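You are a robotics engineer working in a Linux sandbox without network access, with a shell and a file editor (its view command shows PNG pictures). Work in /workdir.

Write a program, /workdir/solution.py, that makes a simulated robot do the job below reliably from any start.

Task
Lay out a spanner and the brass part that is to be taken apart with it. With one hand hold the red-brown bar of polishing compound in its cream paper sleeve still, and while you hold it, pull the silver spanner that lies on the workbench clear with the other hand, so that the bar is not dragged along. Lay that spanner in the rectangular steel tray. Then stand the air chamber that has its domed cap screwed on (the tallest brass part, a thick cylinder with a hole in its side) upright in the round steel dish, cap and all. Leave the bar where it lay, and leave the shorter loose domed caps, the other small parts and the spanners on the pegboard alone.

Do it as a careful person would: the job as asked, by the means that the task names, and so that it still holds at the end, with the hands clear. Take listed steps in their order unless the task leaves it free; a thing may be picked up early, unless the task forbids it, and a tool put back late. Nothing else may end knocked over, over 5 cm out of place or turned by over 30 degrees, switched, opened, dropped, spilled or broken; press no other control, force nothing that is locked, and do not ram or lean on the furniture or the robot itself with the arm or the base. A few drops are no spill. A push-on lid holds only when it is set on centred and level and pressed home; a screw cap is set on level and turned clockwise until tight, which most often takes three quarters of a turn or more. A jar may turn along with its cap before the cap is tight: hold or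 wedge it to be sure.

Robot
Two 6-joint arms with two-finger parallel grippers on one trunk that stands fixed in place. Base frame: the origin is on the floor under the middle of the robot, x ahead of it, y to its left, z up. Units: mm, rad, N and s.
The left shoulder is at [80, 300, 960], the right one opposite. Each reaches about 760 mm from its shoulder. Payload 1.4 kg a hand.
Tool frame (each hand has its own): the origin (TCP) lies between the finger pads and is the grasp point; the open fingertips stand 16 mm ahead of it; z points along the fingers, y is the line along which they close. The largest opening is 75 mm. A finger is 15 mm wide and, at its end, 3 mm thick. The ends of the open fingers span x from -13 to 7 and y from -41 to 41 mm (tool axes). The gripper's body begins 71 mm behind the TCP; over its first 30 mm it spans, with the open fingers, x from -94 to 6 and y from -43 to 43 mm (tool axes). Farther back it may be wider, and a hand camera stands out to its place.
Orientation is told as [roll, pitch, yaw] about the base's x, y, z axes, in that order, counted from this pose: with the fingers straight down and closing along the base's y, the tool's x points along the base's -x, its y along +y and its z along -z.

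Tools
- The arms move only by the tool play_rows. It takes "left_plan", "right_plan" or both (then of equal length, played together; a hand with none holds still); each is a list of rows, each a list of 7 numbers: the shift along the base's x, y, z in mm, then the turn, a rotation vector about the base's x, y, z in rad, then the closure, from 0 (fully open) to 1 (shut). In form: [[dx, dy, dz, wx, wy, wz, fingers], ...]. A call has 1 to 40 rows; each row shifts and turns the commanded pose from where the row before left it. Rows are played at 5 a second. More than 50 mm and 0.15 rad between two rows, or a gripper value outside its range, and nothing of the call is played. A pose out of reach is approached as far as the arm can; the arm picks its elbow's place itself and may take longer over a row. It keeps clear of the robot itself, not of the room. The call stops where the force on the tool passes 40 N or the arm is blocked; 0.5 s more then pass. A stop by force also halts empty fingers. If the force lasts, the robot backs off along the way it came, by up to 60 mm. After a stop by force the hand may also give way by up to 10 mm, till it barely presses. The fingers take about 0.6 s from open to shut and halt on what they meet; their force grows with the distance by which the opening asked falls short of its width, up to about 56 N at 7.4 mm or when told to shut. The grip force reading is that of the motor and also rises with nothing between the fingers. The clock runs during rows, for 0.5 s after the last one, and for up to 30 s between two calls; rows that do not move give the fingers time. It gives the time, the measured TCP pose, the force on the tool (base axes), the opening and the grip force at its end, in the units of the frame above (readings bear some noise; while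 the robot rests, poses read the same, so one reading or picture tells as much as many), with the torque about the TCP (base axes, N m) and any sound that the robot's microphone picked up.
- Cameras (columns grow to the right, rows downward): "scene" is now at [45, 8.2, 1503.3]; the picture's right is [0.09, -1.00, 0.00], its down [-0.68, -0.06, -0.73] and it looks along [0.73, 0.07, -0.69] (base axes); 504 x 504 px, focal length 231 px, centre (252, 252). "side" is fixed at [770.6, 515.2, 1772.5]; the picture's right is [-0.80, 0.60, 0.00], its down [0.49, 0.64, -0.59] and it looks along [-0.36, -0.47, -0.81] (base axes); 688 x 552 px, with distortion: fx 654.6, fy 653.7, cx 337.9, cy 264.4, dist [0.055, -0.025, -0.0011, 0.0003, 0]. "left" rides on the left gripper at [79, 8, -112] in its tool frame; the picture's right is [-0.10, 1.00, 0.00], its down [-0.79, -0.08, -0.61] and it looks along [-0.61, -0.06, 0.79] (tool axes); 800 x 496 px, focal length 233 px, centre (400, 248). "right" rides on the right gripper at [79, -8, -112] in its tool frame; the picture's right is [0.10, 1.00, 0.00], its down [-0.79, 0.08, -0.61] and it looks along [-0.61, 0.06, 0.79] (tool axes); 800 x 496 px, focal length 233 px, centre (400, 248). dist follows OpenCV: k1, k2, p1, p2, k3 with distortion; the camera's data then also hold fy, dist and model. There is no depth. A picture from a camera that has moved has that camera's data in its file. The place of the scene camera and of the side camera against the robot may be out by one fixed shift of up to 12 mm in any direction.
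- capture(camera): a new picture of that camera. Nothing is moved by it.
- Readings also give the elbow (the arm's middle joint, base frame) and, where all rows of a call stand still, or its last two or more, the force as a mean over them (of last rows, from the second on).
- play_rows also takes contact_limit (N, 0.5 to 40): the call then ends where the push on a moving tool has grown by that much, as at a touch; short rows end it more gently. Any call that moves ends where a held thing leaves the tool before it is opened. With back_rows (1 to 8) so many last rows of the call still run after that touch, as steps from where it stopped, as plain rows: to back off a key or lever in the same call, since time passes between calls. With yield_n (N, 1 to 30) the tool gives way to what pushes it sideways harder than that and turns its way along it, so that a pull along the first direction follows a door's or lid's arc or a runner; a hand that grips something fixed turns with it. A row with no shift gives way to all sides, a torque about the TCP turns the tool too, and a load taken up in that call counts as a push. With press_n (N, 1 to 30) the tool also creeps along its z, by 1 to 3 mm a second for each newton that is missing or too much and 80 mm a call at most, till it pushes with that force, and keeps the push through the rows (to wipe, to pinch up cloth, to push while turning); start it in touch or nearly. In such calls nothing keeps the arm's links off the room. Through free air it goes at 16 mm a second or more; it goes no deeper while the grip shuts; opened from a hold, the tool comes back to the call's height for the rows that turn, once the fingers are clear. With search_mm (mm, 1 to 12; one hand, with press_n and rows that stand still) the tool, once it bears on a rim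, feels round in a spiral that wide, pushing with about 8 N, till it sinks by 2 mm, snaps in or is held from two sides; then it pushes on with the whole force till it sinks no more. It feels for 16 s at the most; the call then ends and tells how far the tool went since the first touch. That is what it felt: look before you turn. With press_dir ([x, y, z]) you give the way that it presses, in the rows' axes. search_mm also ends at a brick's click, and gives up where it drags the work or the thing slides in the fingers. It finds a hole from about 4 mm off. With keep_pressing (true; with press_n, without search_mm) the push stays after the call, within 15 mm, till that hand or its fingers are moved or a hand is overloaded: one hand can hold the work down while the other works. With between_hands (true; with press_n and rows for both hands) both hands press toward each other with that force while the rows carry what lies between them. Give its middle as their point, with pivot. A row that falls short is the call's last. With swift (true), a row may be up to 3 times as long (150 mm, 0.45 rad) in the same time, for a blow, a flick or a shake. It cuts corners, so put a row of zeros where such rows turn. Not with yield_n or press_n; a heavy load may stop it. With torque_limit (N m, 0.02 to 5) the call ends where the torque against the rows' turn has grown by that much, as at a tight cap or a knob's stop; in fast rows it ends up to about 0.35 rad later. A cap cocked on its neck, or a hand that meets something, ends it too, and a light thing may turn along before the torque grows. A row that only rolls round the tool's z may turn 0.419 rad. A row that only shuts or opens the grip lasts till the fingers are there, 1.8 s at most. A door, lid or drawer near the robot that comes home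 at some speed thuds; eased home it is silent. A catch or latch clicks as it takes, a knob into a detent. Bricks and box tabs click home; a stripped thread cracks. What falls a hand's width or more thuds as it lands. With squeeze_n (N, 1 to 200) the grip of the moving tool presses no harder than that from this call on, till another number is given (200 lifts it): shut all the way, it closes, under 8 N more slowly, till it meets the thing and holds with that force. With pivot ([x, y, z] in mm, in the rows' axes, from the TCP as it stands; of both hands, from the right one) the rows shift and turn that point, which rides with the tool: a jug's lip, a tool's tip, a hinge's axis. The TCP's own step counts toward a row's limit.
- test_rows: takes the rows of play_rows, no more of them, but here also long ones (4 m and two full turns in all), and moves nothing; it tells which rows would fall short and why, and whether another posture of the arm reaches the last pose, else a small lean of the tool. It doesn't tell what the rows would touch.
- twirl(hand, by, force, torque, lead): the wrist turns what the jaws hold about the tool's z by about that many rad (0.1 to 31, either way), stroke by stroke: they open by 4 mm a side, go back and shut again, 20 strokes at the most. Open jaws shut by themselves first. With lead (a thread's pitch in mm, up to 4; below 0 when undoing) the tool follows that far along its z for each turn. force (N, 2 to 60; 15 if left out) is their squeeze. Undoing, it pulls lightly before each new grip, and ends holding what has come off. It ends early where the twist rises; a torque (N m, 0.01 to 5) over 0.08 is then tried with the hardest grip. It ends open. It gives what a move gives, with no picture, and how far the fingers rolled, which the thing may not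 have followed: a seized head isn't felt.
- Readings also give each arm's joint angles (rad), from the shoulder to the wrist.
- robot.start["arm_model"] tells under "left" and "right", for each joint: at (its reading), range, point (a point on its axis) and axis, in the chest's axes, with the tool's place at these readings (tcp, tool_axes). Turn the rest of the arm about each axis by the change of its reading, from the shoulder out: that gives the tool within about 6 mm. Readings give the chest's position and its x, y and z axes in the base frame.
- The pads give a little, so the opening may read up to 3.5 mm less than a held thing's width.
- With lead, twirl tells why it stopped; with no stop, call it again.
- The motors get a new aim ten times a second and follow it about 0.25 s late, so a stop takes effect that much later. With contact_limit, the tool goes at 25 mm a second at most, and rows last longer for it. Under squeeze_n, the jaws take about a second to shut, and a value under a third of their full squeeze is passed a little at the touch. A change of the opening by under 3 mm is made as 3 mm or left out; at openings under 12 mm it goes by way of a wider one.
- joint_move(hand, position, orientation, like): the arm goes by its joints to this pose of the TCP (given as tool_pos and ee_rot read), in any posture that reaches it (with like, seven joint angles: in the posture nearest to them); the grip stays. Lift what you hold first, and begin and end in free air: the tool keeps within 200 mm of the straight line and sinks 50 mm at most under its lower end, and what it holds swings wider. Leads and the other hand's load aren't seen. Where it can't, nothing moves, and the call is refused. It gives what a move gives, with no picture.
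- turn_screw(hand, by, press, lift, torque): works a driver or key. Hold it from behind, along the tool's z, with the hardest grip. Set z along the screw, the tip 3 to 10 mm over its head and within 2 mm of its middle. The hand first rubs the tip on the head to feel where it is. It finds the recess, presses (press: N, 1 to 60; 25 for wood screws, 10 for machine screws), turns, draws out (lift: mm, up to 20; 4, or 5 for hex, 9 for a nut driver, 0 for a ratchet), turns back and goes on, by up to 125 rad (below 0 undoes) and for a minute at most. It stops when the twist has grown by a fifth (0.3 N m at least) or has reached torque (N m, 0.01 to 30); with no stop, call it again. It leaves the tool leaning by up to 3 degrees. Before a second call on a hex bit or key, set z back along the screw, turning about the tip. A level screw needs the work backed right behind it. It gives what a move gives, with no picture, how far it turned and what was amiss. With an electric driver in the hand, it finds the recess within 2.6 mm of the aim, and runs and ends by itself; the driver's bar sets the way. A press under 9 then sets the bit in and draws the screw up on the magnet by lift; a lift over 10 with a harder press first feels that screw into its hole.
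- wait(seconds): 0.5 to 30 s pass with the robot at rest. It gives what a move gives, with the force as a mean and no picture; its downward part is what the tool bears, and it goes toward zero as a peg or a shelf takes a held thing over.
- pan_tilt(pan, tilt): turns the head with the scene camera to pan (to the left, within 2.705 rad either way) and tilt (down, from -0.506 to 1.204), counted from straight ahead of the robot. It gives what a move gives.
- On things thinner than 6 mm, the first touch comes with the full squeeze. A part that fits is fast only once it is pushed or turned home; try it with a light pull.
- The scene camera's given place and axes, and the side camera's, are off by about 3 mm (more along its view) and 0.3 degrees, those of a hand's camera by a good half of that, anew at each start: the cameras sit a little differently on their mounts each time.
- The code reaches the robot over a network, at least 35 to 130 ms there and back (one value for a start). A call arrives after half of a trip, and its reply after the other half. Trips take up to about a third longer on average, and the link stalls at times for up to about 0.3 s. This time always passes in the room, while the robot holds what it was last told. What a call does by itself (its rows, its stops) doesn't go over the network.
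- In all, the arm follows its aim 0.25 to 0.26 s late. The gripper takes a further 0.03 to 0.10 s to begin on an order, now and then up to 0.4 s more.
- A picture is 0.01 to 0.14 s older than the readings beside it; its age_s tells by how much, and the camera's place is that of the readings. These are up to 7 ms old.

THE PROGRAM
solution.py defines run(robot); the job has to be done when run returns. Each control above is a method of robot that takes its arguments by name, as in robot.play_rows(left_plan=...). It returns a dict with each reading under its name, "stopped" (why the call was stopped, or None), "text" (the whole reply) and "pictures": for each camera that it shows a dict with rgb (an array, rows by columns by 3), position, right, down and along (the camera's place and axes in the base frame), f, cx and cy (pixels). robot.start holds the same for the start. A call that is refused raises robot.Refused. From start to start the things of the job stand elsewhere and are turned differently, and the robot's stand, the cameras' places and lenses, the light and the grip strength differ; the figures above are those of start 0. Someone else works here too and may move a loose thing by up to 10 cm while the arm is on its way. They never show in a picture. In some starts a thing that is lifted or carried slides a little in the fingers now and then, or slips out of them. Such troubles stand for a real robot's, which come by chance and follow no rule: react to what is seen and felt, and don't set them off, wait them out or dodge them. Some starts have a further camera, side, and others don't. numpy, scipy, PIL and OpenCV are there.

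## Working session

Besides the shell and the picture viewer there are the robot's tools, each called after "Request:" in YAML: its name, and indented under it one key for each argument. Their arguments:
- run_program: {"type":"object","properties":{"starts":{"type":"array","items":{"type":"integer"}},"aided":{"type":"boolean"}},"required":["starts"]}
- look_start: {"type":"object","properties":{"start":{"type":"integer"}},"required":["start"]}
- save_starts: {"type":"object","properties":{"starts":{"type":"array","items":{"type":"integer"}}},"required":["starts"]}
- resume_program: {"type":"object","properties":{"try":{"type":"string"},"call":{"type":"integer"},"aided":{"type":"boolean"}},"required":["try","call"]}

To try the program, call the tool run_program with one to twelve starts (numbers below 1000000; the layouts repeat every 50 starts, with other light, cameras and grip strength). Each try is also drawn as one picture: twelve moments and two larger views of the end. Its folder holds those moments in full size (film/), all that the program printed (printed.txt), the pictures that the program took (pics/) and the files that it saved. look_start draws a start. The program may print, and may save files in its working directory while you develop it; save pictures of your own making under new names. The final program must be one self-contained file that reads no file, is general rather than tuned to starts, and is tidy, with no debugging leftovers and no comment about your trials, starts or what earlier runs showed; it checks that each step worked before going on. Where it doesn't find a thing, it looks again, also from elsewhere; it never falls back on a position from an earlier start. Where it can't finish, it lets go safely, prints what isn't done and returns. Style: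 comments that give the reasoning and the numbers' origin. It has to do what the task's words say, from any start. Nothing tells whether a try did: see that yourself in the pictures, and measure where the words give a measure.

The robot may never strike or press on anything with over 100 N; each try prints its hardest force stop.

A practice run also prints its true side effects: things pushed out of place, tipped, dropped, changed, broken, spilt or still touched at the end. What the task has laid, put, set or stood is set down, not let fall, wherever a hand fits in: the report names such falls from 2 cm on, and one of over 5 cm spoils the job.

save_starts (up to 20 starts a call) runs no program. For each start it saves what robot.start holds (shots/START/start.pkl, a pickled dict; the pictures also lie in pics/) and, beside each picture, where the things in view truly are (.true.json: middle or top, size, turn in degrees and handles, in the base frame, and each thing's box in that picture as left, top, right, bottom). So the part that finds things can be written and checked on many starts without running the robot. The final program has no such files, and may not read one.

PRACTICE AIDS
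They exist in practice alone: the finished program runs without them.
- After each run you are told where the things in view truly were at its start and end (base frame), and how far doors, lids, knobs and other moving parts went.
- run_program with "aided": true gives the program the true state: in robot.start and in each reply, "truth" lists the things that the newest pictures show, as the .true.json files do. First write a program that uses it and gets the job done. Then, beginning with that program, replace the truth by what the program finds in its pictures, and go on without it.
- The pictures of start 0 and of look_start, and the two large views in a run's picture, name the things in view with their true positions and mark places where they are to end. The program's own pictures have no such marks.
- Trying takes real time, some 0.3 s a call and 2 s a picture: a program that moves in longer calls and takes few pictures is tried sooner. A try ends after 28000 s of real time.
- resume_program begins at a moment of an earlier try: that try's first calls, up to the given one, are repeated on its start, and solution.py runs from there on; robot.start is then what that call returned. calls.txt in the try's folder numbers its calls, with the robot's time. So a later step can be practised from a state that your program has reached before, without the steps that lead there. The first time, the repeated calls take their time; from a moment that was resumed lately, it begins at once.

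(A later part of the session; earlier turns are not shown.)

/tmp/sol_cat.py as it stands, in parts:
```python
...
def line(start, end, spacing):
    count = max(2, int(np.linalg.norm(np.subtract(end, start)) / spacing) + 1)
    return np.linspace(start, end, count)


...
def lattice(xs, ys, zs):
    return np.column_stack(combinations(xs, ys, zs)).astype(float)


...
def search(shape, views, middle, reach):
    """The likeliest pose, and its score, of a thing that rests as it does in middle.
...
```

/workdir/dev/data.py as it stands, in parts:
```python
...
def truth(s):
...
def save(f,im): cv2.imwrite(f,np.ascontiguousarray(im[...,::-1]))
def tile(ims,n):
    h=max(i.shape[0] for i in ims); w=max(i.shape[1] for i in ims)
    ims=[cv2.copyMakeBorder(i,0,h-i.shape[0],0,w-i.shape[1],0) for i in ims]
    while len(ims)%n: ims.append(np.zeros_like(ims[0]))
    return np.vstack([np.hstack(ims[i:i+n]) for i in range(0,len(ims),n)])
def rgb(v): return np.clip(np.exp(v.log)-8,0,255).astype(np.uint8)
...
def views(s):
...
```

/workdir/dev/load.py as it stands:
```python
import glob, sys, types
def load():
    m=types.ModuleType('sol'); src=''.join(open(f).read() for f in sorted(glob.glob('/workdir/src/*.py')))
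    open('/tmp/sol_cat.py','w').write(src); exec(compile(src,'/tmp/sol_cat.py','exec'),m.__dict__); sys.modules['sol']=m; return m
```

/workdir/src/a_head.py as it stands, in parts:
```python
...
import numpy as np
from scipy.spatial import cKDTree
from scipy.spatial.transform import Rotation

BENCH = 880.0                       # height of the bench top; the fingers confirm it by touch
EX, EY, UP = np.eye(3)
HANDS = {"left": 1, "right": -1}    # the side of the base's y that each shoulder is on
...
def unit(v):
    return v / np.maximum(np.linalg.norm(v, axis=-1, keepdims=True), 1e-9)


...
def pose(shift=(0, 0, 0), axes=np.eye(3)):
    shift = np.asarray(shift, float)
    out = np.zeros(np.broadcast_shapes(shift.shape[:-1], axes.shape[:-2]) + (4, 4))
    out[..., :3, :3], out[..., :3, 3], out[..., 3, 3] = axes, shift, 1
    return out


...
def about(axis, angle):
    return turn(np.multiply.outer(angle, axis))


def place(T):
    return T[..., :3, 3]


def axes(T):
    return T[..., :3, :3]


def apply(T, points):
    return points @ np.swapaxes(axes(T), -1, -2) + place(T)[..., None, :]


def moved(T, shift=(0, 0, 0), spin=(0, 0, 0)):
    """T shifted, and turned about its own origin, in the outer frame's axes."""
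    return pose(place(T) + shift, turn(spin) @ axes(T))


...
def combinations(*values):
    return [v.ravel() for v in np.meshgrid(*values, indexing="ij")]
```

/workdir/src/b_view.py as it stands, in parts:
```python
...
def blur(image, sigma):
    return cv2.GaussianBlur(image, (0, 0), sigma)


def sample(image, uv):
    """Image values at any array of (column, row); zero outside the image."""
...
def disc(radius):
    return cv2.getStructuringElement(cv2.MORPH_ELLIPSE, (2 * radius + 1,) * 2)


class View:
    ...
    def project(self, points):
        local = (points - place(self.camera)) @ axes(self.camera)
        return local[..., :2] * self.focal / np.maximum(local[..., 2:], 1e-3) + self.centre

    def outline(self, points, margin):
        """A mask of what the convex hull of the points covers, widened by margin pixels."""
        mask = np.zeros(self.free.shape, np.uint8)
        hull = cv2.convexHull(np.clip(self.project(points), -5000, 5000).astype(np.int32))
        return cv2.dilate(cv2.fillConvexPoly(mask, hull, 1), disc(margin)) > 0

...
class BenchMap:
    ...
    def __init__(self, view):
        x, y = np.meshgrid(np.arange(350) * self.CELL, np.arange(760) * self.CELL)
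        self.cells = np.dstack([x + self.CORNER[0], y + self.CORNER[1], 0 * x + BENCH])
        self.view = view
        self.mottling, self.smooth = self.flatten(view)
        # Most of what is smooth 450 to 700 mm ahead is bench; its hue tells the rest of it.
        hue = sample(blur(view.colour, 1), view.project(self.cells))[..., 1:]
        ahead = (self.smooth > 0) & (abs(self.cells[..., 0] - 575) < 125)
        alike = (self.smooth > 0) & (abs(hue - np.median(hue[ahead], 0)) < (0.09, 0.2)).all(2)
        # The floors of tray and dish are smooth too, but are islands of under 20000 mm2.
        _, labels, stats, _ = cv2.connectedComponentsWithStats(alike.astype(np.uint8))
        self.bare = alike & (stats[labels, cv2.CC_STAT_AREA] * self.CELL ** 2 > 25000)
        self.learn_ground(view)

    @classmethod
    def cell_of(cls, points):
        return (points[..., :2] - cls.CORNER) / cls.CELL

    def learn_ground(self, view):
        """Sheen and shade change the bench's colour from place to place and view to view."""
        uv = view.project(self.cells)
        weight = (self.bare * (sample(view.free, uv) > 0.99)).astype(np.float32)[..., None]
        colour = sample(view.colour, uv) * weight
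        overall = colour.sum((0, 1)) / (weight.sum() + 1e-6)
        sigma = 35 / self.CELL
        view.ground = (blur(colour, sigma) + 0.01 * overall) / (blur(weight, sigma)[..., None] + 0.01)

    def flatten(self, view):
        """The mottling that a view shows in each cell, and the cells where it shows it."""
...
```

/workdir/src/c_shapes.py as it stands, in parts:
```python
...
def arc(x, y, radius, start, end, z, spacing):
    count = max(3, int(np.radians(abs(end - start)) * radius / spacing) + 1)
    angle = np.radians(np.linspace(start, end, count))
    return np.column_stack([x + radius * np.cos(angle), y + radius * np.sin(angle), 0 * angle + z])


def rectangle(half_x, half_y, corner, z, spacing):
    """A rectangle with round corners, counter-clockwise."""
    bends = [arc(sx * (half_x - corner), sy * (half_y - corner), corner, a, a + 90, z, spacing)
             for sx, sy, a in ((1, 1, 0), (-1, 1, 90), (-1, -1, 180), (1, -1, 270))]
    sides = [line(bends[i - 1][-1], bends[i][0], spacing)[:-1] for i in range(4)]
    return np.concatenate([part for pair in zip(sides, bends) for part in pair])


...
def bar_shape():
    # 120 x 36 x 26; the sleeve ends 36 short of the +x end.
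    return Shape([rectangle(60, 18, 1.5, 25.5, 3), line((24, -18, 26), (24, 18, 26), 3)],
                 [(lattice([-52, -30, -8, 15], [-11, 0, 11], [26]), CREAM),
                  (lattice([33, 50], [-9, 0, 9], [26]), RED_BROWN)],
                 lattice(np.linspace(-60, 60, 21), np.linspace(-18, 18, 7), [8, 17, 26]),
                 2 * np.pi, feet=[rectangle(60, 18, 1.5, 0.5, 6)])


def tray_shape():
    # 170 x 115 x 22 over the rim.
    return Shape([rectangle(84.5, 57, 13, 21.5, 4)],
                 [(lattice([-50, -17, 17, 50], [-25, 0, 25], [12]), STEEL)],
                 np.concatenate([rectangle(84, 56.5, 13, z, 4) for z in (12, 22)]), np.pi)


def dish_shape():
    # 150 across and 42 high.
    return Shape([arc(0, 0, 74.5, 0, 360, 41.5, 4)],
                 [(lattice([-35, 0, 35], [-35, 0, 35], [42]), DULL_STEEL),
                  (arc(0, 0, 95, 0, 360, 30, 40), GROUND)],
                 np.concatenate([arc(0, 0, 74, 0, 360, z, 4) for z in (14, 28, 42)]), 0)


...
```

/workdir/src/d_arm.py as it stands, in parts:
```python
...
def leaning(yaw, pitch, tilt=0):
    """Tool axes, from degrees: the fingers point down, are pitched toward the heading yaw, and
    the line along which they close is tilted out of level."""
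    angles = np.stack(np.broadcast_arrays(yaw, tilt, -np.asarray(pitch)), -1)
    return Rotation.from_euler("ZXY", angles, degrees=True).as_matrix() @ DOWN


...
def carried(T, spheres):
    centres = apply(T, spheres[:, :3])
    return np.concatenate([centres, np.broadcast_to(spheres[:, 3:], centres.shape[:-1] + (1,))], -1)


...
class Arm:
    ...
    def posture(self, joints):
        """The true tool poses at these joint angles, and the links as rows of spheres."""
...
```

```bash
cd /workdir && python - <<'EOF'
p='/workdir/src/b_view.py'; s=open(p).read()
old=s[s.index("        self.view = view\n        self.mottling"):s.index("    @classmethod\n    def cell_of")]
new='''        self.mottling, self.smooth = self.flatten(view)
        self.bare = self.bare_in(view)
        self.learn_ground(view)

'''
s=s.replace(old,new)
s=s.replace('''    def learn_ground(self, view):''','''    def bare_in(self, view):
        """The cells in which a view shows the bare bench."""
        smooth = self.flatten(view)[1] > 0
        # Most of what is smooth 450 to 700 mm ahead is bench; its hue tells the rest of it.
        hue = sample(blur(view.colour, 1), view.project(self.cells))[..., 1:]
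        ahead = smooth & (abs(self.cells[..., 0] - 575) < 125)
        if not ahead.any():
            return ahead
        alike = smooth & (abs(hue - np.median(hue[ahead], 0)) < (0.09, 0.2)).all(2)
        # The floors of tray and dish are smooth too, but are islands of under 20000 mm2.
        _, labels, stats, _ = cv2.connectedComponentsWithStats(alike.astype(np.uint8))
        return alike & (stats[labels, cv2.CC_STAT_AREA] * self.CELL ** 2 > 25000)

    def clutter(self, views, known):
        """Points 8 mm apart that fill whatever else may stand on the bench.

        A line of sight that ends on bare bench has passed through air, and nothing stands over
        air. The known things, given as points, are left out, and so is all before the bench.
        """
        bare = [self.bare_in(view).astype(np.float32) for view in views]
        behind_edge = np.maximum.accumulate(cv2.dilate(bare[0], np.ones((151, 1))), 1)
        standing = cv2.erode(behind_edge, np.ones((1, 9)))
        for points in known:
            hull = cv2.convexHull(self.cell_of(points).astype(np.int32))
            cv2.polylines(cv2.fillConvexPoly(standing, hull, 0), [hull], True, 0, 16)
        level, found = self.cells[::4, ::4][standing[::4, ::4] > 0], []
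        for height in range(0, 200, 8):
            for view, mask in zip(views, bare):
                eye = place(view.camera)
                reach = (eye[2] - BENCH) / max(eye[2] - BENCH - height, 1)
                level = level[sample(mask, self.cell_of(eye + (level - eye) * reach)) < 0.5]
            # Stains and the rims of shadows come out up to 16 mm high, and are not counted.
            if height > 16:
                found.append(level)
            level = level + 8 * UP
        return np.concatenate(found)

    def learn_ground(self, view):''')
open(p,'w').write(s)
EOF
cat > dev/t_clut.py <<'EOF'
import sys; sys.path.insert(0,'dev')
from data import *
import multiprocessing as mp
cv2.setNumThreads(1)
def job(s):
    M,V=views(s); vs=V[:3]
    T={n:search(SHAPES[n],vs,pose((530,0,BENCH)),(220,600))[0][0] for n in N}
    t=time.time(); C=M.clutter(vs,[apply(T[n],SHAPES[n].solid) for n in N]); print(s,len(C),time.time()-t)
    im=sample(rgb(V[0]),V[0].project(M.cells)).copy()
    H=np.zeros(im.shape[:2],np.uint8)
    for p in C[np.argsort(C[:,2])]:
        c=M.cell_of(p).astype(int); H[max(c[1]-2,0):c[1]+2,max(c[0]-2,0):c[0]+2]=p[2]-BENCH
    col=cv2.applyColorMap(np.clip(H*1.3,0,255).astype(np.uint8),cv2.COLORMAP_JET)[...,::-1]
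    im=np.where(H[...,None]>0,0.45*im+0.55*col,im).astype(np.uint8)
    return np.ascontiguousarray(im.transpose(1,0,2)[::-1,::-1])
with mp.Pool(2) as p: save('/tmp/o.png',tile(p.map(job,(1,2,4,5,8,13,17,21)),2))
EOF
export OMP_NUM_THREADS=1 OPENBLAS_NUM_THREADS=1; python dev/t_clut.py
```

```text
2 73029 0.2365119457244873
4 82890 0.2473616600036621
8 74039 0.22757458686828613
17 70379 0.22714948654174805
1 81808 0.2287614345550537
5 76067 0.29215002059936523
13 52722 0.2315354347229004
21 96849 0.22701239585876465
```

View /tmp/o.png

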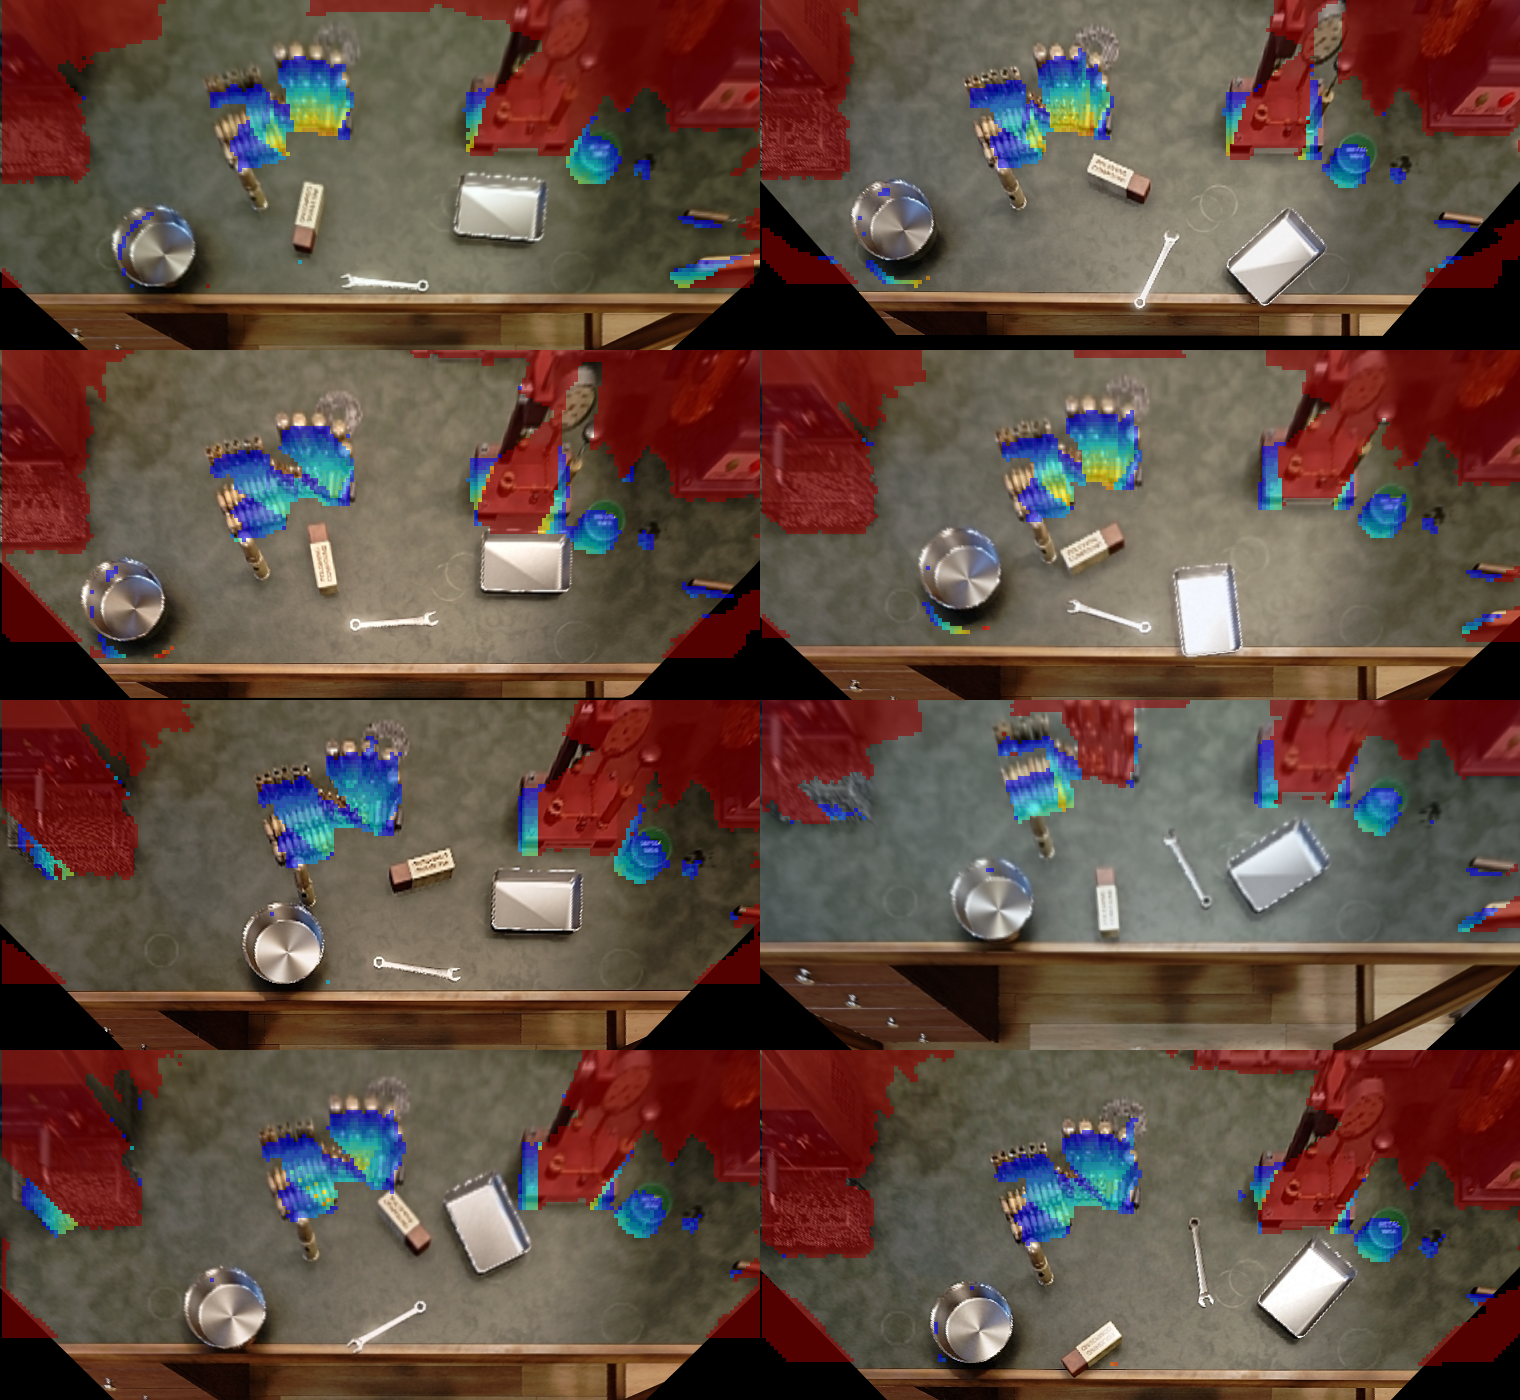

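```bash
cd /workdir && python - <<'EOF'
p='/workdir/src/b_view.py'; s=open(p).read()
old=s[s.index("    def clutter(self"):s.index("    def learn_ground")]
new='''    def clutter(self, views, known):
        """Points 8 mm apart that fill whatever else may stand on the bench.

        A line of sight that ends on bare bench has passed through air, and nothing stands over
        air. The known things, given as points, count as air, and so does all before the bench.
        """
        passing = []
        for view in views:
            explained = np.any([view.outline(points, 5) for points in known], 0)
            passing.append(self.bare_in(view) + sample(np.float32(explained), view.project(self.cells)))
        standing = np.maximum.accumulate(cv2.dilate(np.uint8(self.bare), np.ones((151, 1))), 1)
        standing = cv2.erode(standing * np.uint8(sample(views[0].free, views[0].project(self.cells))),
                             disc(6))
        for points in known:
            hull = cv2.convexHull(self.cell_of(points).astype(np.int32))
            cv2.polylines(cv2.fillConvexPoly(standing, hull, 0), [hull], True, 0, 16)
        standing, found = standing[::4, ::4], []
        for height in range(0, 200, 8):
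            level = self.cells[::4, ::4] + height * UP
            for view, mask in zip(views, passing):
                eye = place(view.camera)
                landing = eye + (level - eye) * (eye[2] - BENCH) / max(eye[2] - BENCH - height, 1)
                standing = standing * (sample(mask, self.cell_of(landing)) < 0.5)
            # Stains and shadows come out as slivers or up to 16 mm high, and are not counted.
            standing = cv2.morphologyEx(standing, cv2.MORPH_OPEN, np.ones((3, 3)))
            if height > 16:
                found.append(level[standing > 0])
        return np.concatenate(found)

'''
s=s.replace(old,new)
open(p,'w').write(s)
EOF
sed -i 's/for n in N\]); print/for n in N]); print/' dev/t_clut.py
python - <<'EOF'
p='/workdir/src/c_shapes.py'; s=open(p).read()
s=s.replace("rectangle(84, 56.5, 13, z, 4) for z in (12, 22)","rectangle(84, 56.5, 13, z, 4) for z in (2, 12, 22)")
s=s.replace("arc(0, 0, 74, 0, 360, z, 4) for z in (14, 28, 42)","arc(0, 0, 74, 0, 360, z, 4) for z in (2, 16, 29, 42)")
s=s.replace("np.linspace(-18, 18, 7), [8, 17, 26])","np.linspace(-18, 18, 7), [2, 10, 18, 26])")
open(p,'w').write(s)
EOF
export OMP_NUM_THREADS=1 OPENBLAS_NUM_THREADS=1; python dev/t_clut.py >/dev/null; python -c "
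import cv2; im=cv2.imread('/tmp/o.png'); cv2.imwrite('/tmp/o.png',cv2.resize(im,None,fx=.65,fy=.65,interpolation=cv2.INTER_AREA))"
```

```text
(no output)
```

View /tmp/o.png

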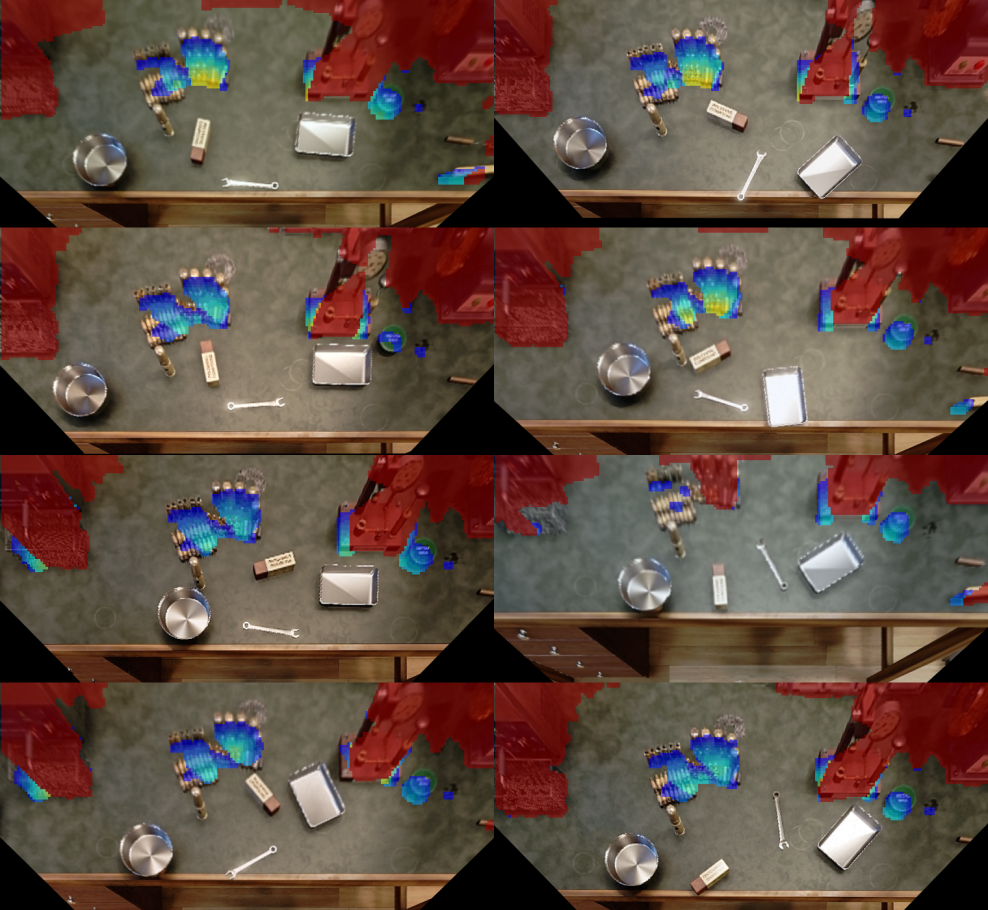

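```bash
cd /workdir && python - <<'EOF'
p='/workdir/src/b_view.py'; s=open(p).read()
old=s[s.index("        passing = []\n"):s.index("        for points in known:\n            hull")]
new='''        bare = [np.float32(self.bare_in(view)) for view in views]
        behind_edge = np.maximum.accumulate(cv2.dilate(bare[0], np.ones((151, 1))), 1)
        in_sight = sample(views[0].free, views[0].project(self.cells))
        standing = cv2.erode(np.uint8(behind_edge * in_sight), disc(6))
'''
s=s.replace(old,new).replace("zip(views, passing)","zip(views, bare)")
open(p,'w').write(s)
EOF
cat > src/e_plan.py <<'EOF'
# ---------------------------------------------------------------- choosing grips and paths

# poses    tool poses in the thing's frame        costs    how awkward each of them is
# width    of the thing between the pads          opening  of the fingers on their way in
# squeeze  in N                                   stand_off, lift   free way before and after
Grips = namedtuple("Grips", "poses costs width opening squeeze stand_off lift")


def grips_along(offsets, pitches, tilts, middle, tip_height, opening):
    """Grips across a long thing whose middle is at that height; also their offset, pitch, tilt."""
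    offset, yaw, pitch, tilt = combinations(offsets, (0, 180), pitches, tilts)
    tool = leaning(yaw, pitch, tilt)
    poses = pose(np.outer(offset, EX) + middle * UP - tool @ (-3, 0, 12), tool)
    # Each is slid in the fingers' plane until the lowest corner of a fingertip is at its height.
    lowest = apply(poses, lattice((-13, 7), (-opening / 2, opening / 2), [16]))[..., 2].min(1)
    rise = UP - tool[:, 2:, 1] * tool[:, :, 1]
    return moved(poses, rise * ((tip_height - lowest) / rise[:, 2])[:, None]), offset, pitch, tilt


def bar_grips():
    # Beyond a tilt of 25 degrees the upper fingertip would land on the bar, not beside it.
    poses, offset, pitch, tilt = grips_along(np.linspace(-48, 48, 5), np.arange(-30, 51, 10),
                                             np.linspace(-24, 24, 9), 15, 5, 62)
    costs = (offset / 70) ** 2 + (tilt / 12) ** 2 + ((pitch - 15) / 50) ** 2
    return Grips(poses, costs, 36, 62, 14, 65, 0)


def spanner_grips():
    # The fingertips go down to the bench, as the shaft is only 5 thick.
    poses, offset, pitch, tilt = grips_along(np.linspace(-45, 45, 7), np.arange(-24, 49, 8),
                                             np.linspace(-10, 10, 5), 4, 0, 20)
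    costs = (offset / 30) ** 2 + (tilt / 6) ** 2 + ((pitch - 10) / 40) ** 2
    return Grips(poses, costs, 13.5, 36, 40, 55, 45)


def chamber_grips():
    # The body is taken rather than the cap, and deep rather than with the fingertips; shallow
    # grips and steep pitches are there for a chamber that has fallen over.
    height, depth, yaw, pitch = combinations((30, 64), (0, 8), np.arange(0, 360, 15),
                                             np.r_[-30:71:10, 110:151:10])
    tool = leaning(yaw, pitch)
    poses = pose(np.outer(height, UP) - tool @ (-4, 0, 0) - tool[:, :, 2] * depth[:, None], tool)
    costs = 2 * (height > 42) + depth / 8 + ((pitch - 35) / 30) ** 2
    return Grips(poses, costs, 29, 60, 25, 90, 55)


GRIPS = {"bar": bar_grips(), "spanner": spanner_grips(), "chamber": chamber_grips()}
HOMES = {"spanner": "tray", "chamber": "dish"}
# Where they come to rest, in the frame of their home. The spanner is longer than the tray and
# fits only along a diagonal. The floors are 4 and 14 above the bench.
RESTS = {"spanner": pose(4 * UP, about(UP, np.radians([30, -30, 150, -150]))),
         "chamber": pose(14 * UP, about(UP, np.radians(np.arange(0, 360, 15))))}
RELAY = 6.0     # the cost of setting a thing down on the way to take it anew


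def backed_off(tcp, distance):
    """The pose drawn back, in the fingers' plane, midway between upward and along them."""
    y, z = tcp[..., :3, 1], tcp[..., :3, 2]
    return moved(tcp, distance * unit(UP - y[..., 2:] * y - z))


def gap_to_points(spheres, tree):
    return (tree.query(spheres[..., :3], distance_upper_bound=90)[0] - spheres[..., 3]).min(-1)


def gap_to_spheres(spheres, others):
    gaps = (cdist(spheres[..., :3].reshape(-1, 3), others[:, :3]) - others[:, 3]).min(1)
    return (gaps.reshape(spheres.shape[:-1]) - spheres[..., 3]).min(-1)


def tightness(gap):
    """The cost of passing something by that many mm."""
    return np.where(gap > 2, 4 * np.maximum(1 - gap / 20, 0) ** 2, np.inf)


class Room:
    """Where everything is, and what the arms can do there."""

    def __init__(self, arms):
        self.arms = arms
        self.things = {}
        self.clutter = cKDTree(np.zeros((0, 3)))

    def other(self, arm):
        return next(a for a in self.arms if a is not arm)

    def solid(self, name):
        return apply(self.things[name], SHAPES[name].solid)

    def gaps(self, spheres, without=None):
        """How far sets of spheres stay from the known things and from the clutter, whose
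        outline is drawn some 8 mm too wide."""
        points = [self.solid(name) for name in self.things if name != without]
        return (gap_to_points(spheres, cKDTree(np.concatenate(points))),
                gap_to_points(spheres, self.clutter) + 8)

    def gap_to_arm(self, spheres, arm):
        """Between the two arms both their errors count, which takes another 10 mm."""
        return gap_to_spheres(spheres, arm.spheres(arm.joints(arm.tcp), arm.opening)) - 10

    def strain(self, arm, name, tcps, alone=False, roughly=False):
        """The cost of having the open hand at each pose round the named thing, of coming there
        and of lifting from there; infinite where that can't be done.

        Alone, the other arm is left out; roughly, only the joints' ranges are minded.
        """
        grips = GRIPS[name]
        joints = arm.joints(np.stack([tcps, backed_off(tcps, grips.stand_off),
                                      moved(tcps, grips.lift * UP)]))
        leeway = arm.leeway(joints).min(0)
        able = leeway > 0.02
        costs = np.where(able, 3 * np.maximum(1 - leeway / 0.3, 0) ** 2, np.inf)
        if roughly or not able.any():
            return costs
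        spheres = arm.spheres(joints[:, able], grips.opening)
        gap, to_clutter = self.gaps(spheres, name)
        if not alone:
            gap = np.minimum(gap, self.gap_to_arm(spheres, self.other(arm)))
        # The fingertips may touch the bench; the rest must keep off it.
        height = spheres[..., 2] - spheres[..., 3] - BENCH
        gap = np.minimum(gap, np.where((spheres[..., 3] < 5) & (height > -3), 20, height).min(-1))
        # Clutter may be lower than it seems, so it makes a pose dear but doesn't rule it out.
        costs[able] += tightness(gap.min(0)) + 2 * np.maximum(1 - to_clutter.min(0) / 15, 0) ** 2
        return costs

    def taking(self, arm, name, alone=False):
        """The cost of each grip on the thing as it lies now."""
        return GRIPS[name].costs + self.strain(arm, name, self.things[name] @ GRIPS[name].poses, alone)

    def rests(self, name):
        return self.things[HOMES[name]] @ RESTS[name]

    def waysides(self, name):
        """Free spots on the bench where the thing may be set down to be taken anew, and the cost
        of bringing it home from each."""
        grips = GRIPS[name]
        x, y, yaw = combinations(np.arange(360, 561, 40), np.arange(-360, 361, 45), np.arange(12))
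        spots = pose(np.column_stack([x, y, 0 * x + BENCH]), about(UP, yaw * np.pi / 6))
        points = apply(spots, SHAPES[name].solid[::4])
        gap = np.minimum(*self.gaps(np.pad(points, ((0, 0), (0, 0), (0, 1))), name))
        spots = spots[(gap > 25) & (np.percentile(points[..., 0], 15, axis=1) > self.front_edge)]
        onward = np.full(len(spots), np.inf)
        for arm in self.arms:
            homing = grips.costs + self.strain(arm, name, self.rests(name)[:, None] @ grips.poses,
                                               alone=True).min(0)
            best = np.argsort(homing)[:12]
            again = self.strain(arm, name, spots[:, None] @ grips.poses[best], alone=True)
            onward = np.minimum(onward, RELAY + (again + homing[best]).min(1))
        return spots[np.isfinite(onward)], onward[np.isfinite(onward)]

    def bringing(self, arm, name, waysides=None, alone=False):
        """The cost of each grip for taking the thing home, if need be by way of a wayside."""
        costs = self.taking(arm, name, alone)
        able = np.isfinite(costs)
        poses = GRIPS[name].poses[able]
        rest = self.strain(arm, name, self.rests(name)[:, None] @ poses, alone=True).min(0)
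        if waysides is not None:
            spots, onward = waysides
            aside = self.strain(arm, name, spots[:, None] @ poses, roughly=True) + onward[:, None]
            rest = np.minimum(rest, aside.min(0, initial=np.inf))
        costs[able] += rest
        return costs

    def share_out(self):
        """Which arm is to hold the bar, and the cost of each grip on it given that the other arm
        must then get at the spanner."""
        def room_taken(arm, name, chosen):
            tcps = self.things[name] @ GRIPS[name].poses[chosen]
            if name == "spanner":
                tcps = np.stack([tcps, backed_off(tcps, GRIPS[name].stand_off)])
            return arm.spheres(arm.joints(tcps), GRIPS[name].opening)

        waysides = self.waysides("spanner")
        best = (np.inf, None, None, None)
        for holder in self.arms:
            puller = self.other(holder)
            holds = self.taking(holder, "bar", alone=True)
            pulls = self.bringing(puller, "spanner", waysides, alone=True)
            able = np.flatnonzero(np.isfinite(pulls))
            pulling = room_taken(puller, "spanner", able)
            for hold in np.argsort(holds):
                hopeful = holds[hold] + pulls[able] < best[0]
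                if not hopeful.any():
                    break
                gap = gap_to_spheres(pulling[:, hopeful], room_taken(holder, "bar", hold)).min(0)
                costs = holds[hold] + pulls[able][hopeful] + tightness(gap - 14)
                if costs.min() < best[0]:
                    best = (costs.min(), holder, hold, able[hopeful][costs.argmin()])
        return best

    def clearance(self, arm, joints):
        """How far the arm and its load stay from everything, the bench included."""
        spheres = arm.spheres(joints, arm.opening)
        if arm.load:
            load = np.pad(apply(arm.seat, SHAPES[arm.load].solid[::5]), ((0, 0), (0, 1)))
            spheres = np.concatenate([spheres, carried(arm.posture(joints)[0], load)], -2)
        return np.min([*self.gaps(spheres, arm.load), self.gap_to_arm(spheres, self.other(arm)),
                       (spheres[..., 2] - spheres[..., 3]).min(-1) - BENCH], 0)

    def path(self, arm, goal):
        """True poses from the hand to the goal, or None: straight lines in joint space, by way of
        two postures that are drawn at random, mostly higher and nearer than the ends."""
        ends = arm.joints(np.array([arm.tcp, goal]))
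        at_ends = np.minimum(self.clearance(arm, ends), 30) - 2
        random = np.random.default_rng(0)
        best, least = None, np.inf
        for spread in (0, 0.05, 0.1, 0.2, 0.3, 0.45, 0.6):
            swerve = random.normal((0, -1, 0.3, 0.5, 0, 0), 0.7, (40 if spread else 1, 2, 6))
            shares = random.uniform(0, 0.3, swerve.shape[:2] + (1,))
            ways = np.clip(ends + shares * (ends[::-1] - ends) + spread * swerve,
                           np.minimum(arm.LOWEST + 0.03, ends.min(0)),
                           np.maximum(arm.HIGHEST - 0.03, ends.max(0)))
            for first, second in ways:
                corners = np.array([ends[0], first, second, ends[1]])
                # 0.03 rad at a joint moves the hand by 20 mm at most.
                progress = np.r_[0, np.cumsum(abs(np.diff(corners, axis=0)).max(1) + 1e-6)]
                if 100 * progress[-1] > least:
                    continue
                along = interp1d(progress, corners, axis=0)
                joints = along(np.linspace(0, progress[-1], int(progress[-1] / 0.03) + 2))
                # The hand trails its command by up to 20 mm, so 30 are asked for on the way.
                way = np.linalg.norm(place(arm.posture(joints)[0])[:, None]
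                                     - place(np.array([arm.tcp, goal])), axis=2)
                gap = self.clearance(arm, joints)
                lack = (np.minimum((at_ends + 0.15 * way).min(1), 30) - gap).max()
                cost = 100 * progress[-1] + 8 * max(lack, 0)
                if cost < least and gap.min() > min(6, at_ends.min() - 2):
                    best, least, least_lack = along(np.linspace(0, progress[-1], 600)), cost, lack
            if best is not None and least_lack < 2:
                break
        return None if best is None else arm.posture(best)[0]


EOF
python - <<'EOF'
p='/workdir/src/a_head.py'; s=open(p).read()
s=s.replace("from scipy.spatial import cKDTree\n","from scipy.interpolate import interp1d\nfrom scipy.spatial import cKDTree\nfrom scipy.spatial.distance import cdist\n")
open(p,'w').write(s)
EOF
cat > dev/t_plan.py <<'EOF'
import sys; sys.path.insert(0,'dev')
from data import *
import multiprocessing as mp
class R:
    start={h+k:v for h,s in HANDS.items() for k,v in (('_tool_pos',[190,570*s,1040]),('_ee_rot',[0,-.2,1.13*s]),('_opening',75))}
def truth2(s):
    try: return truth(s)
    except Exception: return pickle.load(open('/tmp/t4.pkl','rb'))
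def desc(name,i):
    G=GRIPS[name].poses[i]; e=Rotation.from_matrix(axes(G)@DOWN).as_euler('ZXY',degrees=True)
    return 'u%3.0f z%2.0f yaw%4.0f t%3.0f p%3.0f'%((G@[-3,0,12,1])[0],G[2,3],e[0],e[1],-e[2])
def mkroom(T):
    arms=[Arm(R,h) for h in HANDS]; room=Room(arms); room.things=T; room.front_edge=T['chamber'][0,3]-190
    return arms,room
def job(s):
    arms,room=mkroom(truth(s)); t=time.time()
    c,h,hold,pull=room.share_out()
    o=f'{s:2d} {c:5.1f} '
    if h:
        p=room.other(h); d=room.bringing(p,'spanner',alone=True)[pull]
        o+=h.hand[0]+' bar '+desc('bar',hold)+' | sp '+desc('spanner',pull)+' direct %.1f'%d
    o+=' %.1fs'%(time.time()-t); t=time.time()
    cs=room.bringing(arms[0],'chamber'); o+=' | ch %.1f '%cs.min()+desc('chamber',cs.argmin())+' %.1fs'%(time.time()-t)
    return o
if __name__=='__main__':
  with mp.Pool(2) as p:
    for o in p.imap(job,range(30)): print(o,flush=True)
EOF
export OMP_NUM_THREADS=1 OPENBLAS_NUM_THREADS=1; python dev/t_plan.py
```

```text
 0   inf  0.2s | ch 0.0 u  2 z27 yaw  75 t  0 p 40 0.1s
 1   0.1 l bar u  0 z22 yaw 180 t  0 p 20 | sp u  0 z17 yaw  -0 t  0 p 24 direct 0.1 1.7s | ch 0.0 u  4 z28 yaw  45 t  0 p 30 0.3s
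 2   4.2 l bar u  0 z33 yaw  -0 t 24 p 30 | sp u  0 z17 yaw  -0 t  0 p 24 direct 0.1 2.3s | ch 0.0 u  4 z28 yaw  45 t  0 p 30 0.2s
 3   1.4 l bar u  0 z28 yaw 180 t-12 p 10 | sp u -0 z17 yaw 180 t  0 p 16 direct 0.0 1.3s | ch 0.0 u -3 z28 yaw 120 t  0 p 30 0.1s
 4   0.1 l bar u  0 z22 yaw  -0 t  0 p 20 | sp u  0 z17 yaw 180 t  0 p 24 direct 0.1 1.7s | ch 0.0 u  4 z28 yaw  30 t  0 p 30 0.3s
 5   1.2 l bar u  0 z22 yaw  -0 t  0 p 30 | sp u-15 z17 yaw  -0 t  0 p 32 direct 0.7 1.7s | ch 0.1 u -5 z27 yaw 135 t  0 p 40 0.1s
 6   0.4 l bar u  0 z22 yaw 180 t  0 p 30 | sp u  0 z17 yaw 180 t  0 p 32 direct 0.3 0.8s | ch 0.6 u -3 z27 yaw 120 t  0 p 40 0.2s
 7   0.5 l bar u-24 z22 yaw  -0 t  0 p 40 | sp u  0 z17 yaw 180 t  0 p 24 direct 0.1 0.7s | ch 0.0 u  6 z27 yaw  30 t  0 p 40 0.3s
 8   2.4 l bar u  0 z27 yaw 180 t 12 p 50 | sp u  0 z17 yaw 180 t  0 p 24 direct 0.2 1.7s | ch 0.0 u  1 z28 yaw  75 t  0 p 30 0.2s
 9   5.0 l bar u-24 z34 yaw   0 t-24 p 20 | sp u  0 z18 yaw 180 t  5 p 16 direct 0.7 1.2s | ch 0.0 u  6 z27 yaw  30 t  0 p 40 0.2s
10  10.5 l bar u  0 z26 yaw  -0 t -6 p 20 | sp u 45 z17 yaw 180 t-10 p 48 direct 10.0 0.5s | ch 0.0 u  3 z28 yaw  60 t  0 p 30 0.3s
11   1.9 l bar u 48 z25 yaw 180 t -6 p 40 | sp u  0 z17 yaw 180 t  0 p 40 direct 0.7 1.5s | ch 0.0 u  4 z28 yaw  45 t  0 p 30 0.1s
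12   7.3 r bar u  0 z25 yaw  -0 t -6 p 40 | sp u  0 z17 yaw  -0 t  0 p 32 direct inf 1.0s | ch 0.0 u  2 z27 yaw  75 t  0 p 40 0.1s
13   0.8 l bar u  0 z22 yaw  -0 t  0 p 30 | sp u  0 z17 yaw  -0 t  0 p 40 direct 0.7 0.2s | ch 0.7 u -2 z27 yaw 105 t  0 p 50 0.0s
14   0.0 l bar u  0 z22 yaw  -0 t  0 p 20 | sp u -0 z17 yaw 180 t  0 p 16 direct 0.0 1.5s | ch 0.0 u  4 z28 yaw  45 t  0 p 30 0.1s
15   0.1 l bar u  0 z22 yaw  -0 t  0 p 20 | sp u  0 z17 yaw  -0 t  0 p 24 direct 0.1 1.4s | ch 0.0 u  4 z28 yaw  45 t  0 p 30 0.1s
16   5.5 l bar u 48 z33 yaw  -0 t-24 p 40 | sp u 15 z17 yaw 180 t  0 p 32 direct 0.7 1.0s | ch 0.0 u  3 z27 yaw  60 t -0 p 40 0.1s
17   6.7 r bar u  0 z22 yaw 180 t  0 p 40 | sp u  0 z17 yaw 180 t  0 p 24 direct inf 0.8s | ch 0.0 u  4 z28 yaw  45 t  0 p 30 0.1s
18   0.3 l bar u  0 z22 yaw 180 t  0 p 10 | sp u  0 z17 yaw 180 t  0 p 24 direct 0.1 1.2s | ch 0.0 u  4 z28 yaw  45 t  0 p 30 0.2s
19   0.4 l bar u  0 z22 yaw 180 t  0 p 20 | sp u  0 z17 yaw 180 t  0 p 32 direct 0.4 1.1s | ch 0.0 u  4 z28 yaw  45 t  0 p 30 0.2s
20   1.1 l bar u  0 z28 yaw  -0 t-12 p 20 | sp u  0 z17 yaw  -0 t  0 p 24 direct 0.1 0.6s | ch 0.0 u  5 z27 yaw  45 t  0 p 40 0.1s
21   0.1 l bar u  0 z22 yaw 180 t  0 p 10 | sp u  0 z17 yaw 180 t  0 p 24 direct 0.1 0.9s | ch 0.0 u  4 z28 yaw  30 t  0 p 30 0.2s
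22   1.9 l bar u  0 z22 yaw  -0 t  0 p 30 | sp u 15 z18 yaw 180 t  5 p 40 direct 1.8 0.4s | ch 0.5 u  2 z27 yaw  75 t  0 p 40 0.1s
23   5.7 l bar u 24 z31 yaw  -0 t-12 p-20 | sp u-15 z19 yaw 180 t 10 p 32 direct 3.9 0.4s | ch 0.0 u  2 z27 yaw  75 t  0 p 40 0.1s
24   0.2 l bar u  0 z22 yaw 180 t  0 p 20 | sp u  0 z17 yaw 180 t  0 p 24 direct 0.2 1.2s | ch 0.0 u  4 z28 yaw  45 t  0 p 30 0.1s
25   1.4 l bar u  0 z22 yaw 180 t  0 p 20 | sp u  0 z17 yaw  -0 t  0 p 40 direct 1.4 0.6s | ch 0.0 u  4 z28 yaw  45 t  0 p 30 0.1s
26   2.3 l bar u-24 z22 yaw  -0 t  0 p 20 | sp u 15 z17 yaw 180 t  0 p 40 direct 1.2 2.1s | ch 0.1 u  5 z28 yaw  15 t  0 p 30 0.3s
27   1.2 l bar u  0 z22 yaw  -0 t  0 p 20 | sp u 15 z17 yaw 180 t  0 p 40 direct 1.2 1.0s | ch 0.0 u  5 z27 yaw  45 t  0 p 40 0.1s
28   0.4 l bar u  0 z26 yaw 180 t  6 p 20 | sp u  0 z17 yaw  -0 t  0 p 24 direct 0.1 1.0s | ch 0.0 u  5 z27 yaw  45 t  0 p 40 0.1s
29   0.9 l bar u  0 z22 yaw  -0 t  0 p 30 | sp u-15 z17 yaw  -0 t  0 p 32 direct 0.7 0.6s | ch 0.0 u  5 z27 yaw  45 t  0 p 40 0.1s
```

```bash
cd /workdir && python - <<'EOF'
p='/workdir/src/e_plan.py'; s=open(p).read()
old=s[:s.index("GRIPS = {")]
new='''# ---------------------------------------------------------------- choosing grips and paths

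# poses    tool poses in the thing's frame        held     the same once the fingers have shut
# costs    how awkward each of them is            width    of the thing between the pads
# opening  of the fingers on their way in         squeeze  in N
# stand_off, lift   the free way that is needed before and after
Grips = namedtuple("Grips", "poses held costs width opening squeeze stand_off lift")


def across(offset, yaw, pitch, tilt, middle, tip_height, opening):
    """Grips on a long thing whose middle is at that height, at offsets along it."""
    tool = leaning(yaw, pitch, tilt)
    poses = pose(np.outer(offset, EX) + middle * UP - tool @ (-3, 0, 12), tool)
    # Each is slid in the fingers' plane until the lowest corner of a fingertip is at its height.
    lowest = apply(poses, lattice((-13, 7), (-opening / 2, opening / 2), [16]))[..., 2].min(1)
    rise = UP - tool[:, 2:, 1] * tool[:, :, 1]
    return moved(poses, rise * ((tip_height - lowest) / rise[:, 2])[:, None])


def bar_grips():
    # Beyond a tilt of 25 degrees the upper fingertip would land on the bar, not beside it.
    offset, yaw, pitch, tilt = combinations(np.linspace(-48, 48, 5), (0, 180),
                                            np.arange(-30, 51, 10), np.linspace(-24, 24, 9))
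    poses = across(offset, yaw, pitch, tilt, 15, 5, 62)
    costs = (offset / 70) ** 2 + (tilt / 12) ** 2 + ((pitch - 15) / 50) ** 2
    return Grips(poses, poses, costs, 36, 62, 14, 65, 0)


def spanner_grips():
    # The fingertips go down to the bench, as the shaft is only 5 thick. Far out, the wrist can't
    # stand square to a spanner that lies crosswise; the shutting fingers then swivel it into line.
    offset, yaw, pitch, tilt, swivel = combinations(
        np.linspace(-45, 45, 7), (0, 180), np.arange(-24, 49, 8), (-6, 0, 6), np.arange(-45, 46, 15))
    costs = (offset / 30) ** 2 + (tilt / 4) ** 2 + ((pitch - 10) / 40) ** 2 + abs(swivel) / 12
    return Grips(across(offset, yaw + swivel, pitch, tilt, 4, 0, 20),
                 across(offset, yaw, pitch, tilt, 4, 0, 20), costs, 13.5, 48, 40, 55, 45)


def chamber_grips():
    # The body is taken rather than the cap, and deep rather than with the fingertips; shallow
    # grips and steep pitches are there for a chamber that has fallen over.
    height, depth, yaw, pitch = combinations((30, 64), (0, 8), np.arange(0, 360, 15),
                                             np.r_[-30:71:10, 110:151:10])
    tool = leaning(yaw, pitch)
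    poses = pose(np.outer(height, UP) - tool @ (-4, 0, 0) - tool[:, :, 2] * depth[:, None], tool)
    costs = 2 * (height > 42) + depth / 8 + ((pitch - 35) / 30) ** 2
    return Grips(poses, poses, costs, 29, 60, 25, 90, 55)


'''
s=s.replace(old,new)
old=s[s.index("    def taking("):s.index("    def rests(")]
new='''    def taking(self, arm, name, alone=False):
        """The cost of each grip on the thing as it lies now."""
        grips = GRIPS[name]
        tcps = self.things[name] @ grips.poses
        costs = grips.costs + self.strain(arm, name, tcps, alone)
        swivelled = np.isfinite(costs) & (grips.poses != grips.held).any((1, 2))
        if swivelled.any():
            after = tcps[swivelled] @ np.linalg.inv(grips.held[swivelled])
            costs[swivelled] += tightness(np.minimum(*self.gaps(specks(name, after), name)) - 5)
        return costs

'''
s=s.replace(old,new)
s=s.replace('''def gap_to_points(''','''def specks(name, poses):
    """The named thing at these poses, as spheres of no size."""
    return carried(poses, np.pad(SHAPES[name].solid[::4], ((0, 0), (0, 1))))


def gap_to_points(''')
s=s.replace('''        points = apply(spots, SHAPES[name].solid[::4])
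        gap = np.minimum(*self.gaps(np.pad(points, ((0, 0), (0, 0), (0, 1))), name))
''','''        points = specks(name, spots)
        gap = np.minimum(*self.gaps(points, name))
''')
s=s.replace('''            load = np.pad(apply(arm.seat, SHAPES[arm.load].solid[::5]), ((0, 0), (0, 1)))
            spheres = np.concatenate([spheres, carried(arm.posture(joints)[0], load)], -2)
''','''            load = specks(arm.load, arm.posture(joints)[0] @ arm.seat)
            spheres = np.concatenate([spheres, load], -2)
''')
s=s.replace('''            homing = grips.costs + self.strain(arm, name, self.rests(name)[:, None] @ grips.poses,
                                               alone=True).min(0)
''','''            homing = grips.costs + self.homing(arm, name, grips.held)
''')
s=s.replace('''        poses = GRIPS[name].poses[able]
        rest = self.strain(arm, name, self.rests(name)[:, None] @ poses, alone=True).min(0)
''','''        held = GRIPS[name].held[able]
        rest = self.homing(arm, name, held)
''').replace("spots[:, None] @ poses, roughly","spots[:, None] @ held, roughly")
s=s.replace('''    def waysides(''','''    def homing(self, arm, name, held):
        """The cost of putting the thing home with each of these grips."""
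        kinds, kind = np.unique(held, axis=0, return_inverse=True)
        return self.strain(arm, name, self.rests(name)[:, None] @ kinds, alone=True).min(0)[kind]

    def waysides(''')
open(p,'w').write(s)
p='/workdir/dev/t_plan.py'; s=open(p).read()
s=s.replace("(G@[-3,0,12,1])[0]","(G@[-3,0,12,1])[0]+0.01")
open(p,'w').write(s)
EOF
export OMP_NUM_THREADS=1 OPENBLAS_NUM_THREADS=1; python dev/t_plan.py | cut -d'|' -f1,2
```

```text
 0   4.8 l bar u-24 z22 yaw  -0 t  0 p 30 | sp u  0 z17 yaw-135 t  0 p 40 direct 4.6 0.4s 
 1   0.1 l bar u  0 z22 yaw 180 t  0 p 20 | sp u  0 z17 yaw  -0 t  0 p 24 direct 0.1 3.8s 
 2   4.2 l bar u  0 z33 yaw  -0 t 24 p 30 | sp u  0 z17 yaw  -0 t  0 p 24 direct 0.1 5.0s 
 3   1.6 l bar u  0 z28 yaw 180 t-12 p 10 | sp u  0 z17 yaw 180 t  0 p 16 direct 0.0 2.5s 
 4   0.1 l bar u  0 z22 yaw  -0 t  0 p 20 | sp u  0 z17 yaw 180 t  0 p 24 direct 0.1 4.4s 
 5   2.1 l bar u  0 z22 yaw  -0 t  0 p 30 | sp u-15 z17 yaw  -0 t  0 p 32 direct 1.2 4.5s 
 6   0.4 l bar u  0 z22 yaw 180 t  0 p 30 | sp u  0 z17 yaw 180 t  0 p 32 direct 0.3 0.9s 
 7   0.5 l bar u-24 z22 yaw  -0 t  0 p 40 | sp u  0 z17 yaw 180 t  0 p 24 direct 0.1 2.0s 
 8   2.4 l bar u  0 z27 yaw 180 t 12 p 50 | sp u  0 z17 yaw 180 t  0 p 24 direct 0.2 2.4s 
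 9   5.8 l bar u-24 z34 yaw   0 t-24 p 20 | sp u  0 z17 yaw 165 t  0 p 16 direct 1.3 1.6s 
10   5.7 l bar u  0 z25 yaw  -0 t -6 p 10 | sp u  0 z17 yaw 135 t  0 p 40 direct 5.1 0.4s 
11   2.0 l bar u 48 z25 yaw 180 t -6 p 40 | sp u  0 z17 yaw 180 t  0 p 40 direct 0.8 3.3s 
12   7.3 r bar u  0 z25 yaw  -0 t -6 p 40 | sp u  0 z17 yaw  -0 t  0 p 32 direct inf 1.0s 
13   0.9 l bar u  0 z22 yaw  -0 t  0 p 30 | sp u  0 z17 yaw  -0 t  0 p 40 direct 0.8 0.3s 
14   0.0 l bar u  0 z22 yaw  -0 t  0 p 20 | sp u  0 z17 yaw 180 t  0 p 16 direct 0.0 2.3s 
15   0.1 l bar u  0 z22 yaw  -0 t  0 p 20 | sp u  0 z17 yaw  -0 t  0 p 24 direct 0.1 3.5s 
16   5.6 l bar u 48 z33 yaw  -0 t-24 p 40 | sp u  0 z17 yaw 180 t  0 p 40 direct 0.8 2.0s 
17   6.7 r bar u  0 z22 yaw 180 t  0 p 40 | sp u  0 z17 yaw 180 t  0 p 24 direct inf 4.5s 
18   0.3 l bar u-24 z22 yaw 180 t  0 p 20 | sp u  0 z17 yaw 180 t  0 p 24 direct 0.1 2.9s 
19   0.4 l bar u  0 z22 yaw 180 t  0 p 20 | sp u  0 z17 yaw 180 t  0 p 32 direct 0.4 1.0s 
20   1.1 l bar u  0 z28 yaw  -0 t-12 p 20 | sp u  0 z17 yaw  -0 t  0 p 24 direct 0.1 0.7s 
21   0.1 l bar u  0 z22 yaw 180 t  0 p 10 | sp u  0 z17 yaw 180 t  0 p 24 direct 0.1 1.5s 
22   2.8 l bar u  0 z22 yaw  -0 t  0 p 30 | sp u 15 z17 yaw 180 t  0 p 40 direct 2.6 0.6s 
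23   4.2 l bar u 24 z28 yaw 180 t 12 p 20 | sp u  0 z17 yaw-150 t  0 p 32 direct 2.8 0.7s 
24   0.2 l bar u  0 z22 yaw 180 t  0 p 20 | sp u  0 z17 yaw 180 t  0 p 24 direct 0.2 1.5s 
25   1.5 l bar u  0 z22 yaw 180 t  0 p 20 | sp u  0 z17 yaw  -0 t  0 p 40 direct 1.5 0.9s 
26   3.2 l bar u-24 z22 yaw  -0 t  0 p 20 | sp u 15 z17 yaw 180 t  0 p 40 direct 1.8 3.1s 
27   1.5 l bar u  0 z22 yaw  -0 t  0 p 20 | sp u  0 z17 yaw 180 t  0 p 40 direct 1.5 0.5s 
28   0.4 l bar u  0 z26 yaw 180 t  6 p 20 | sp u  0 z17 yaw  -0 t  0 p 24 direct 0.1 0.8s 
29   1.0 l bar u  0 z22 yaw  -0 t  0 p 30 | sp u  0 z17 yaw  -0 t  0 p 40 direct 0.8 0.5s 
```

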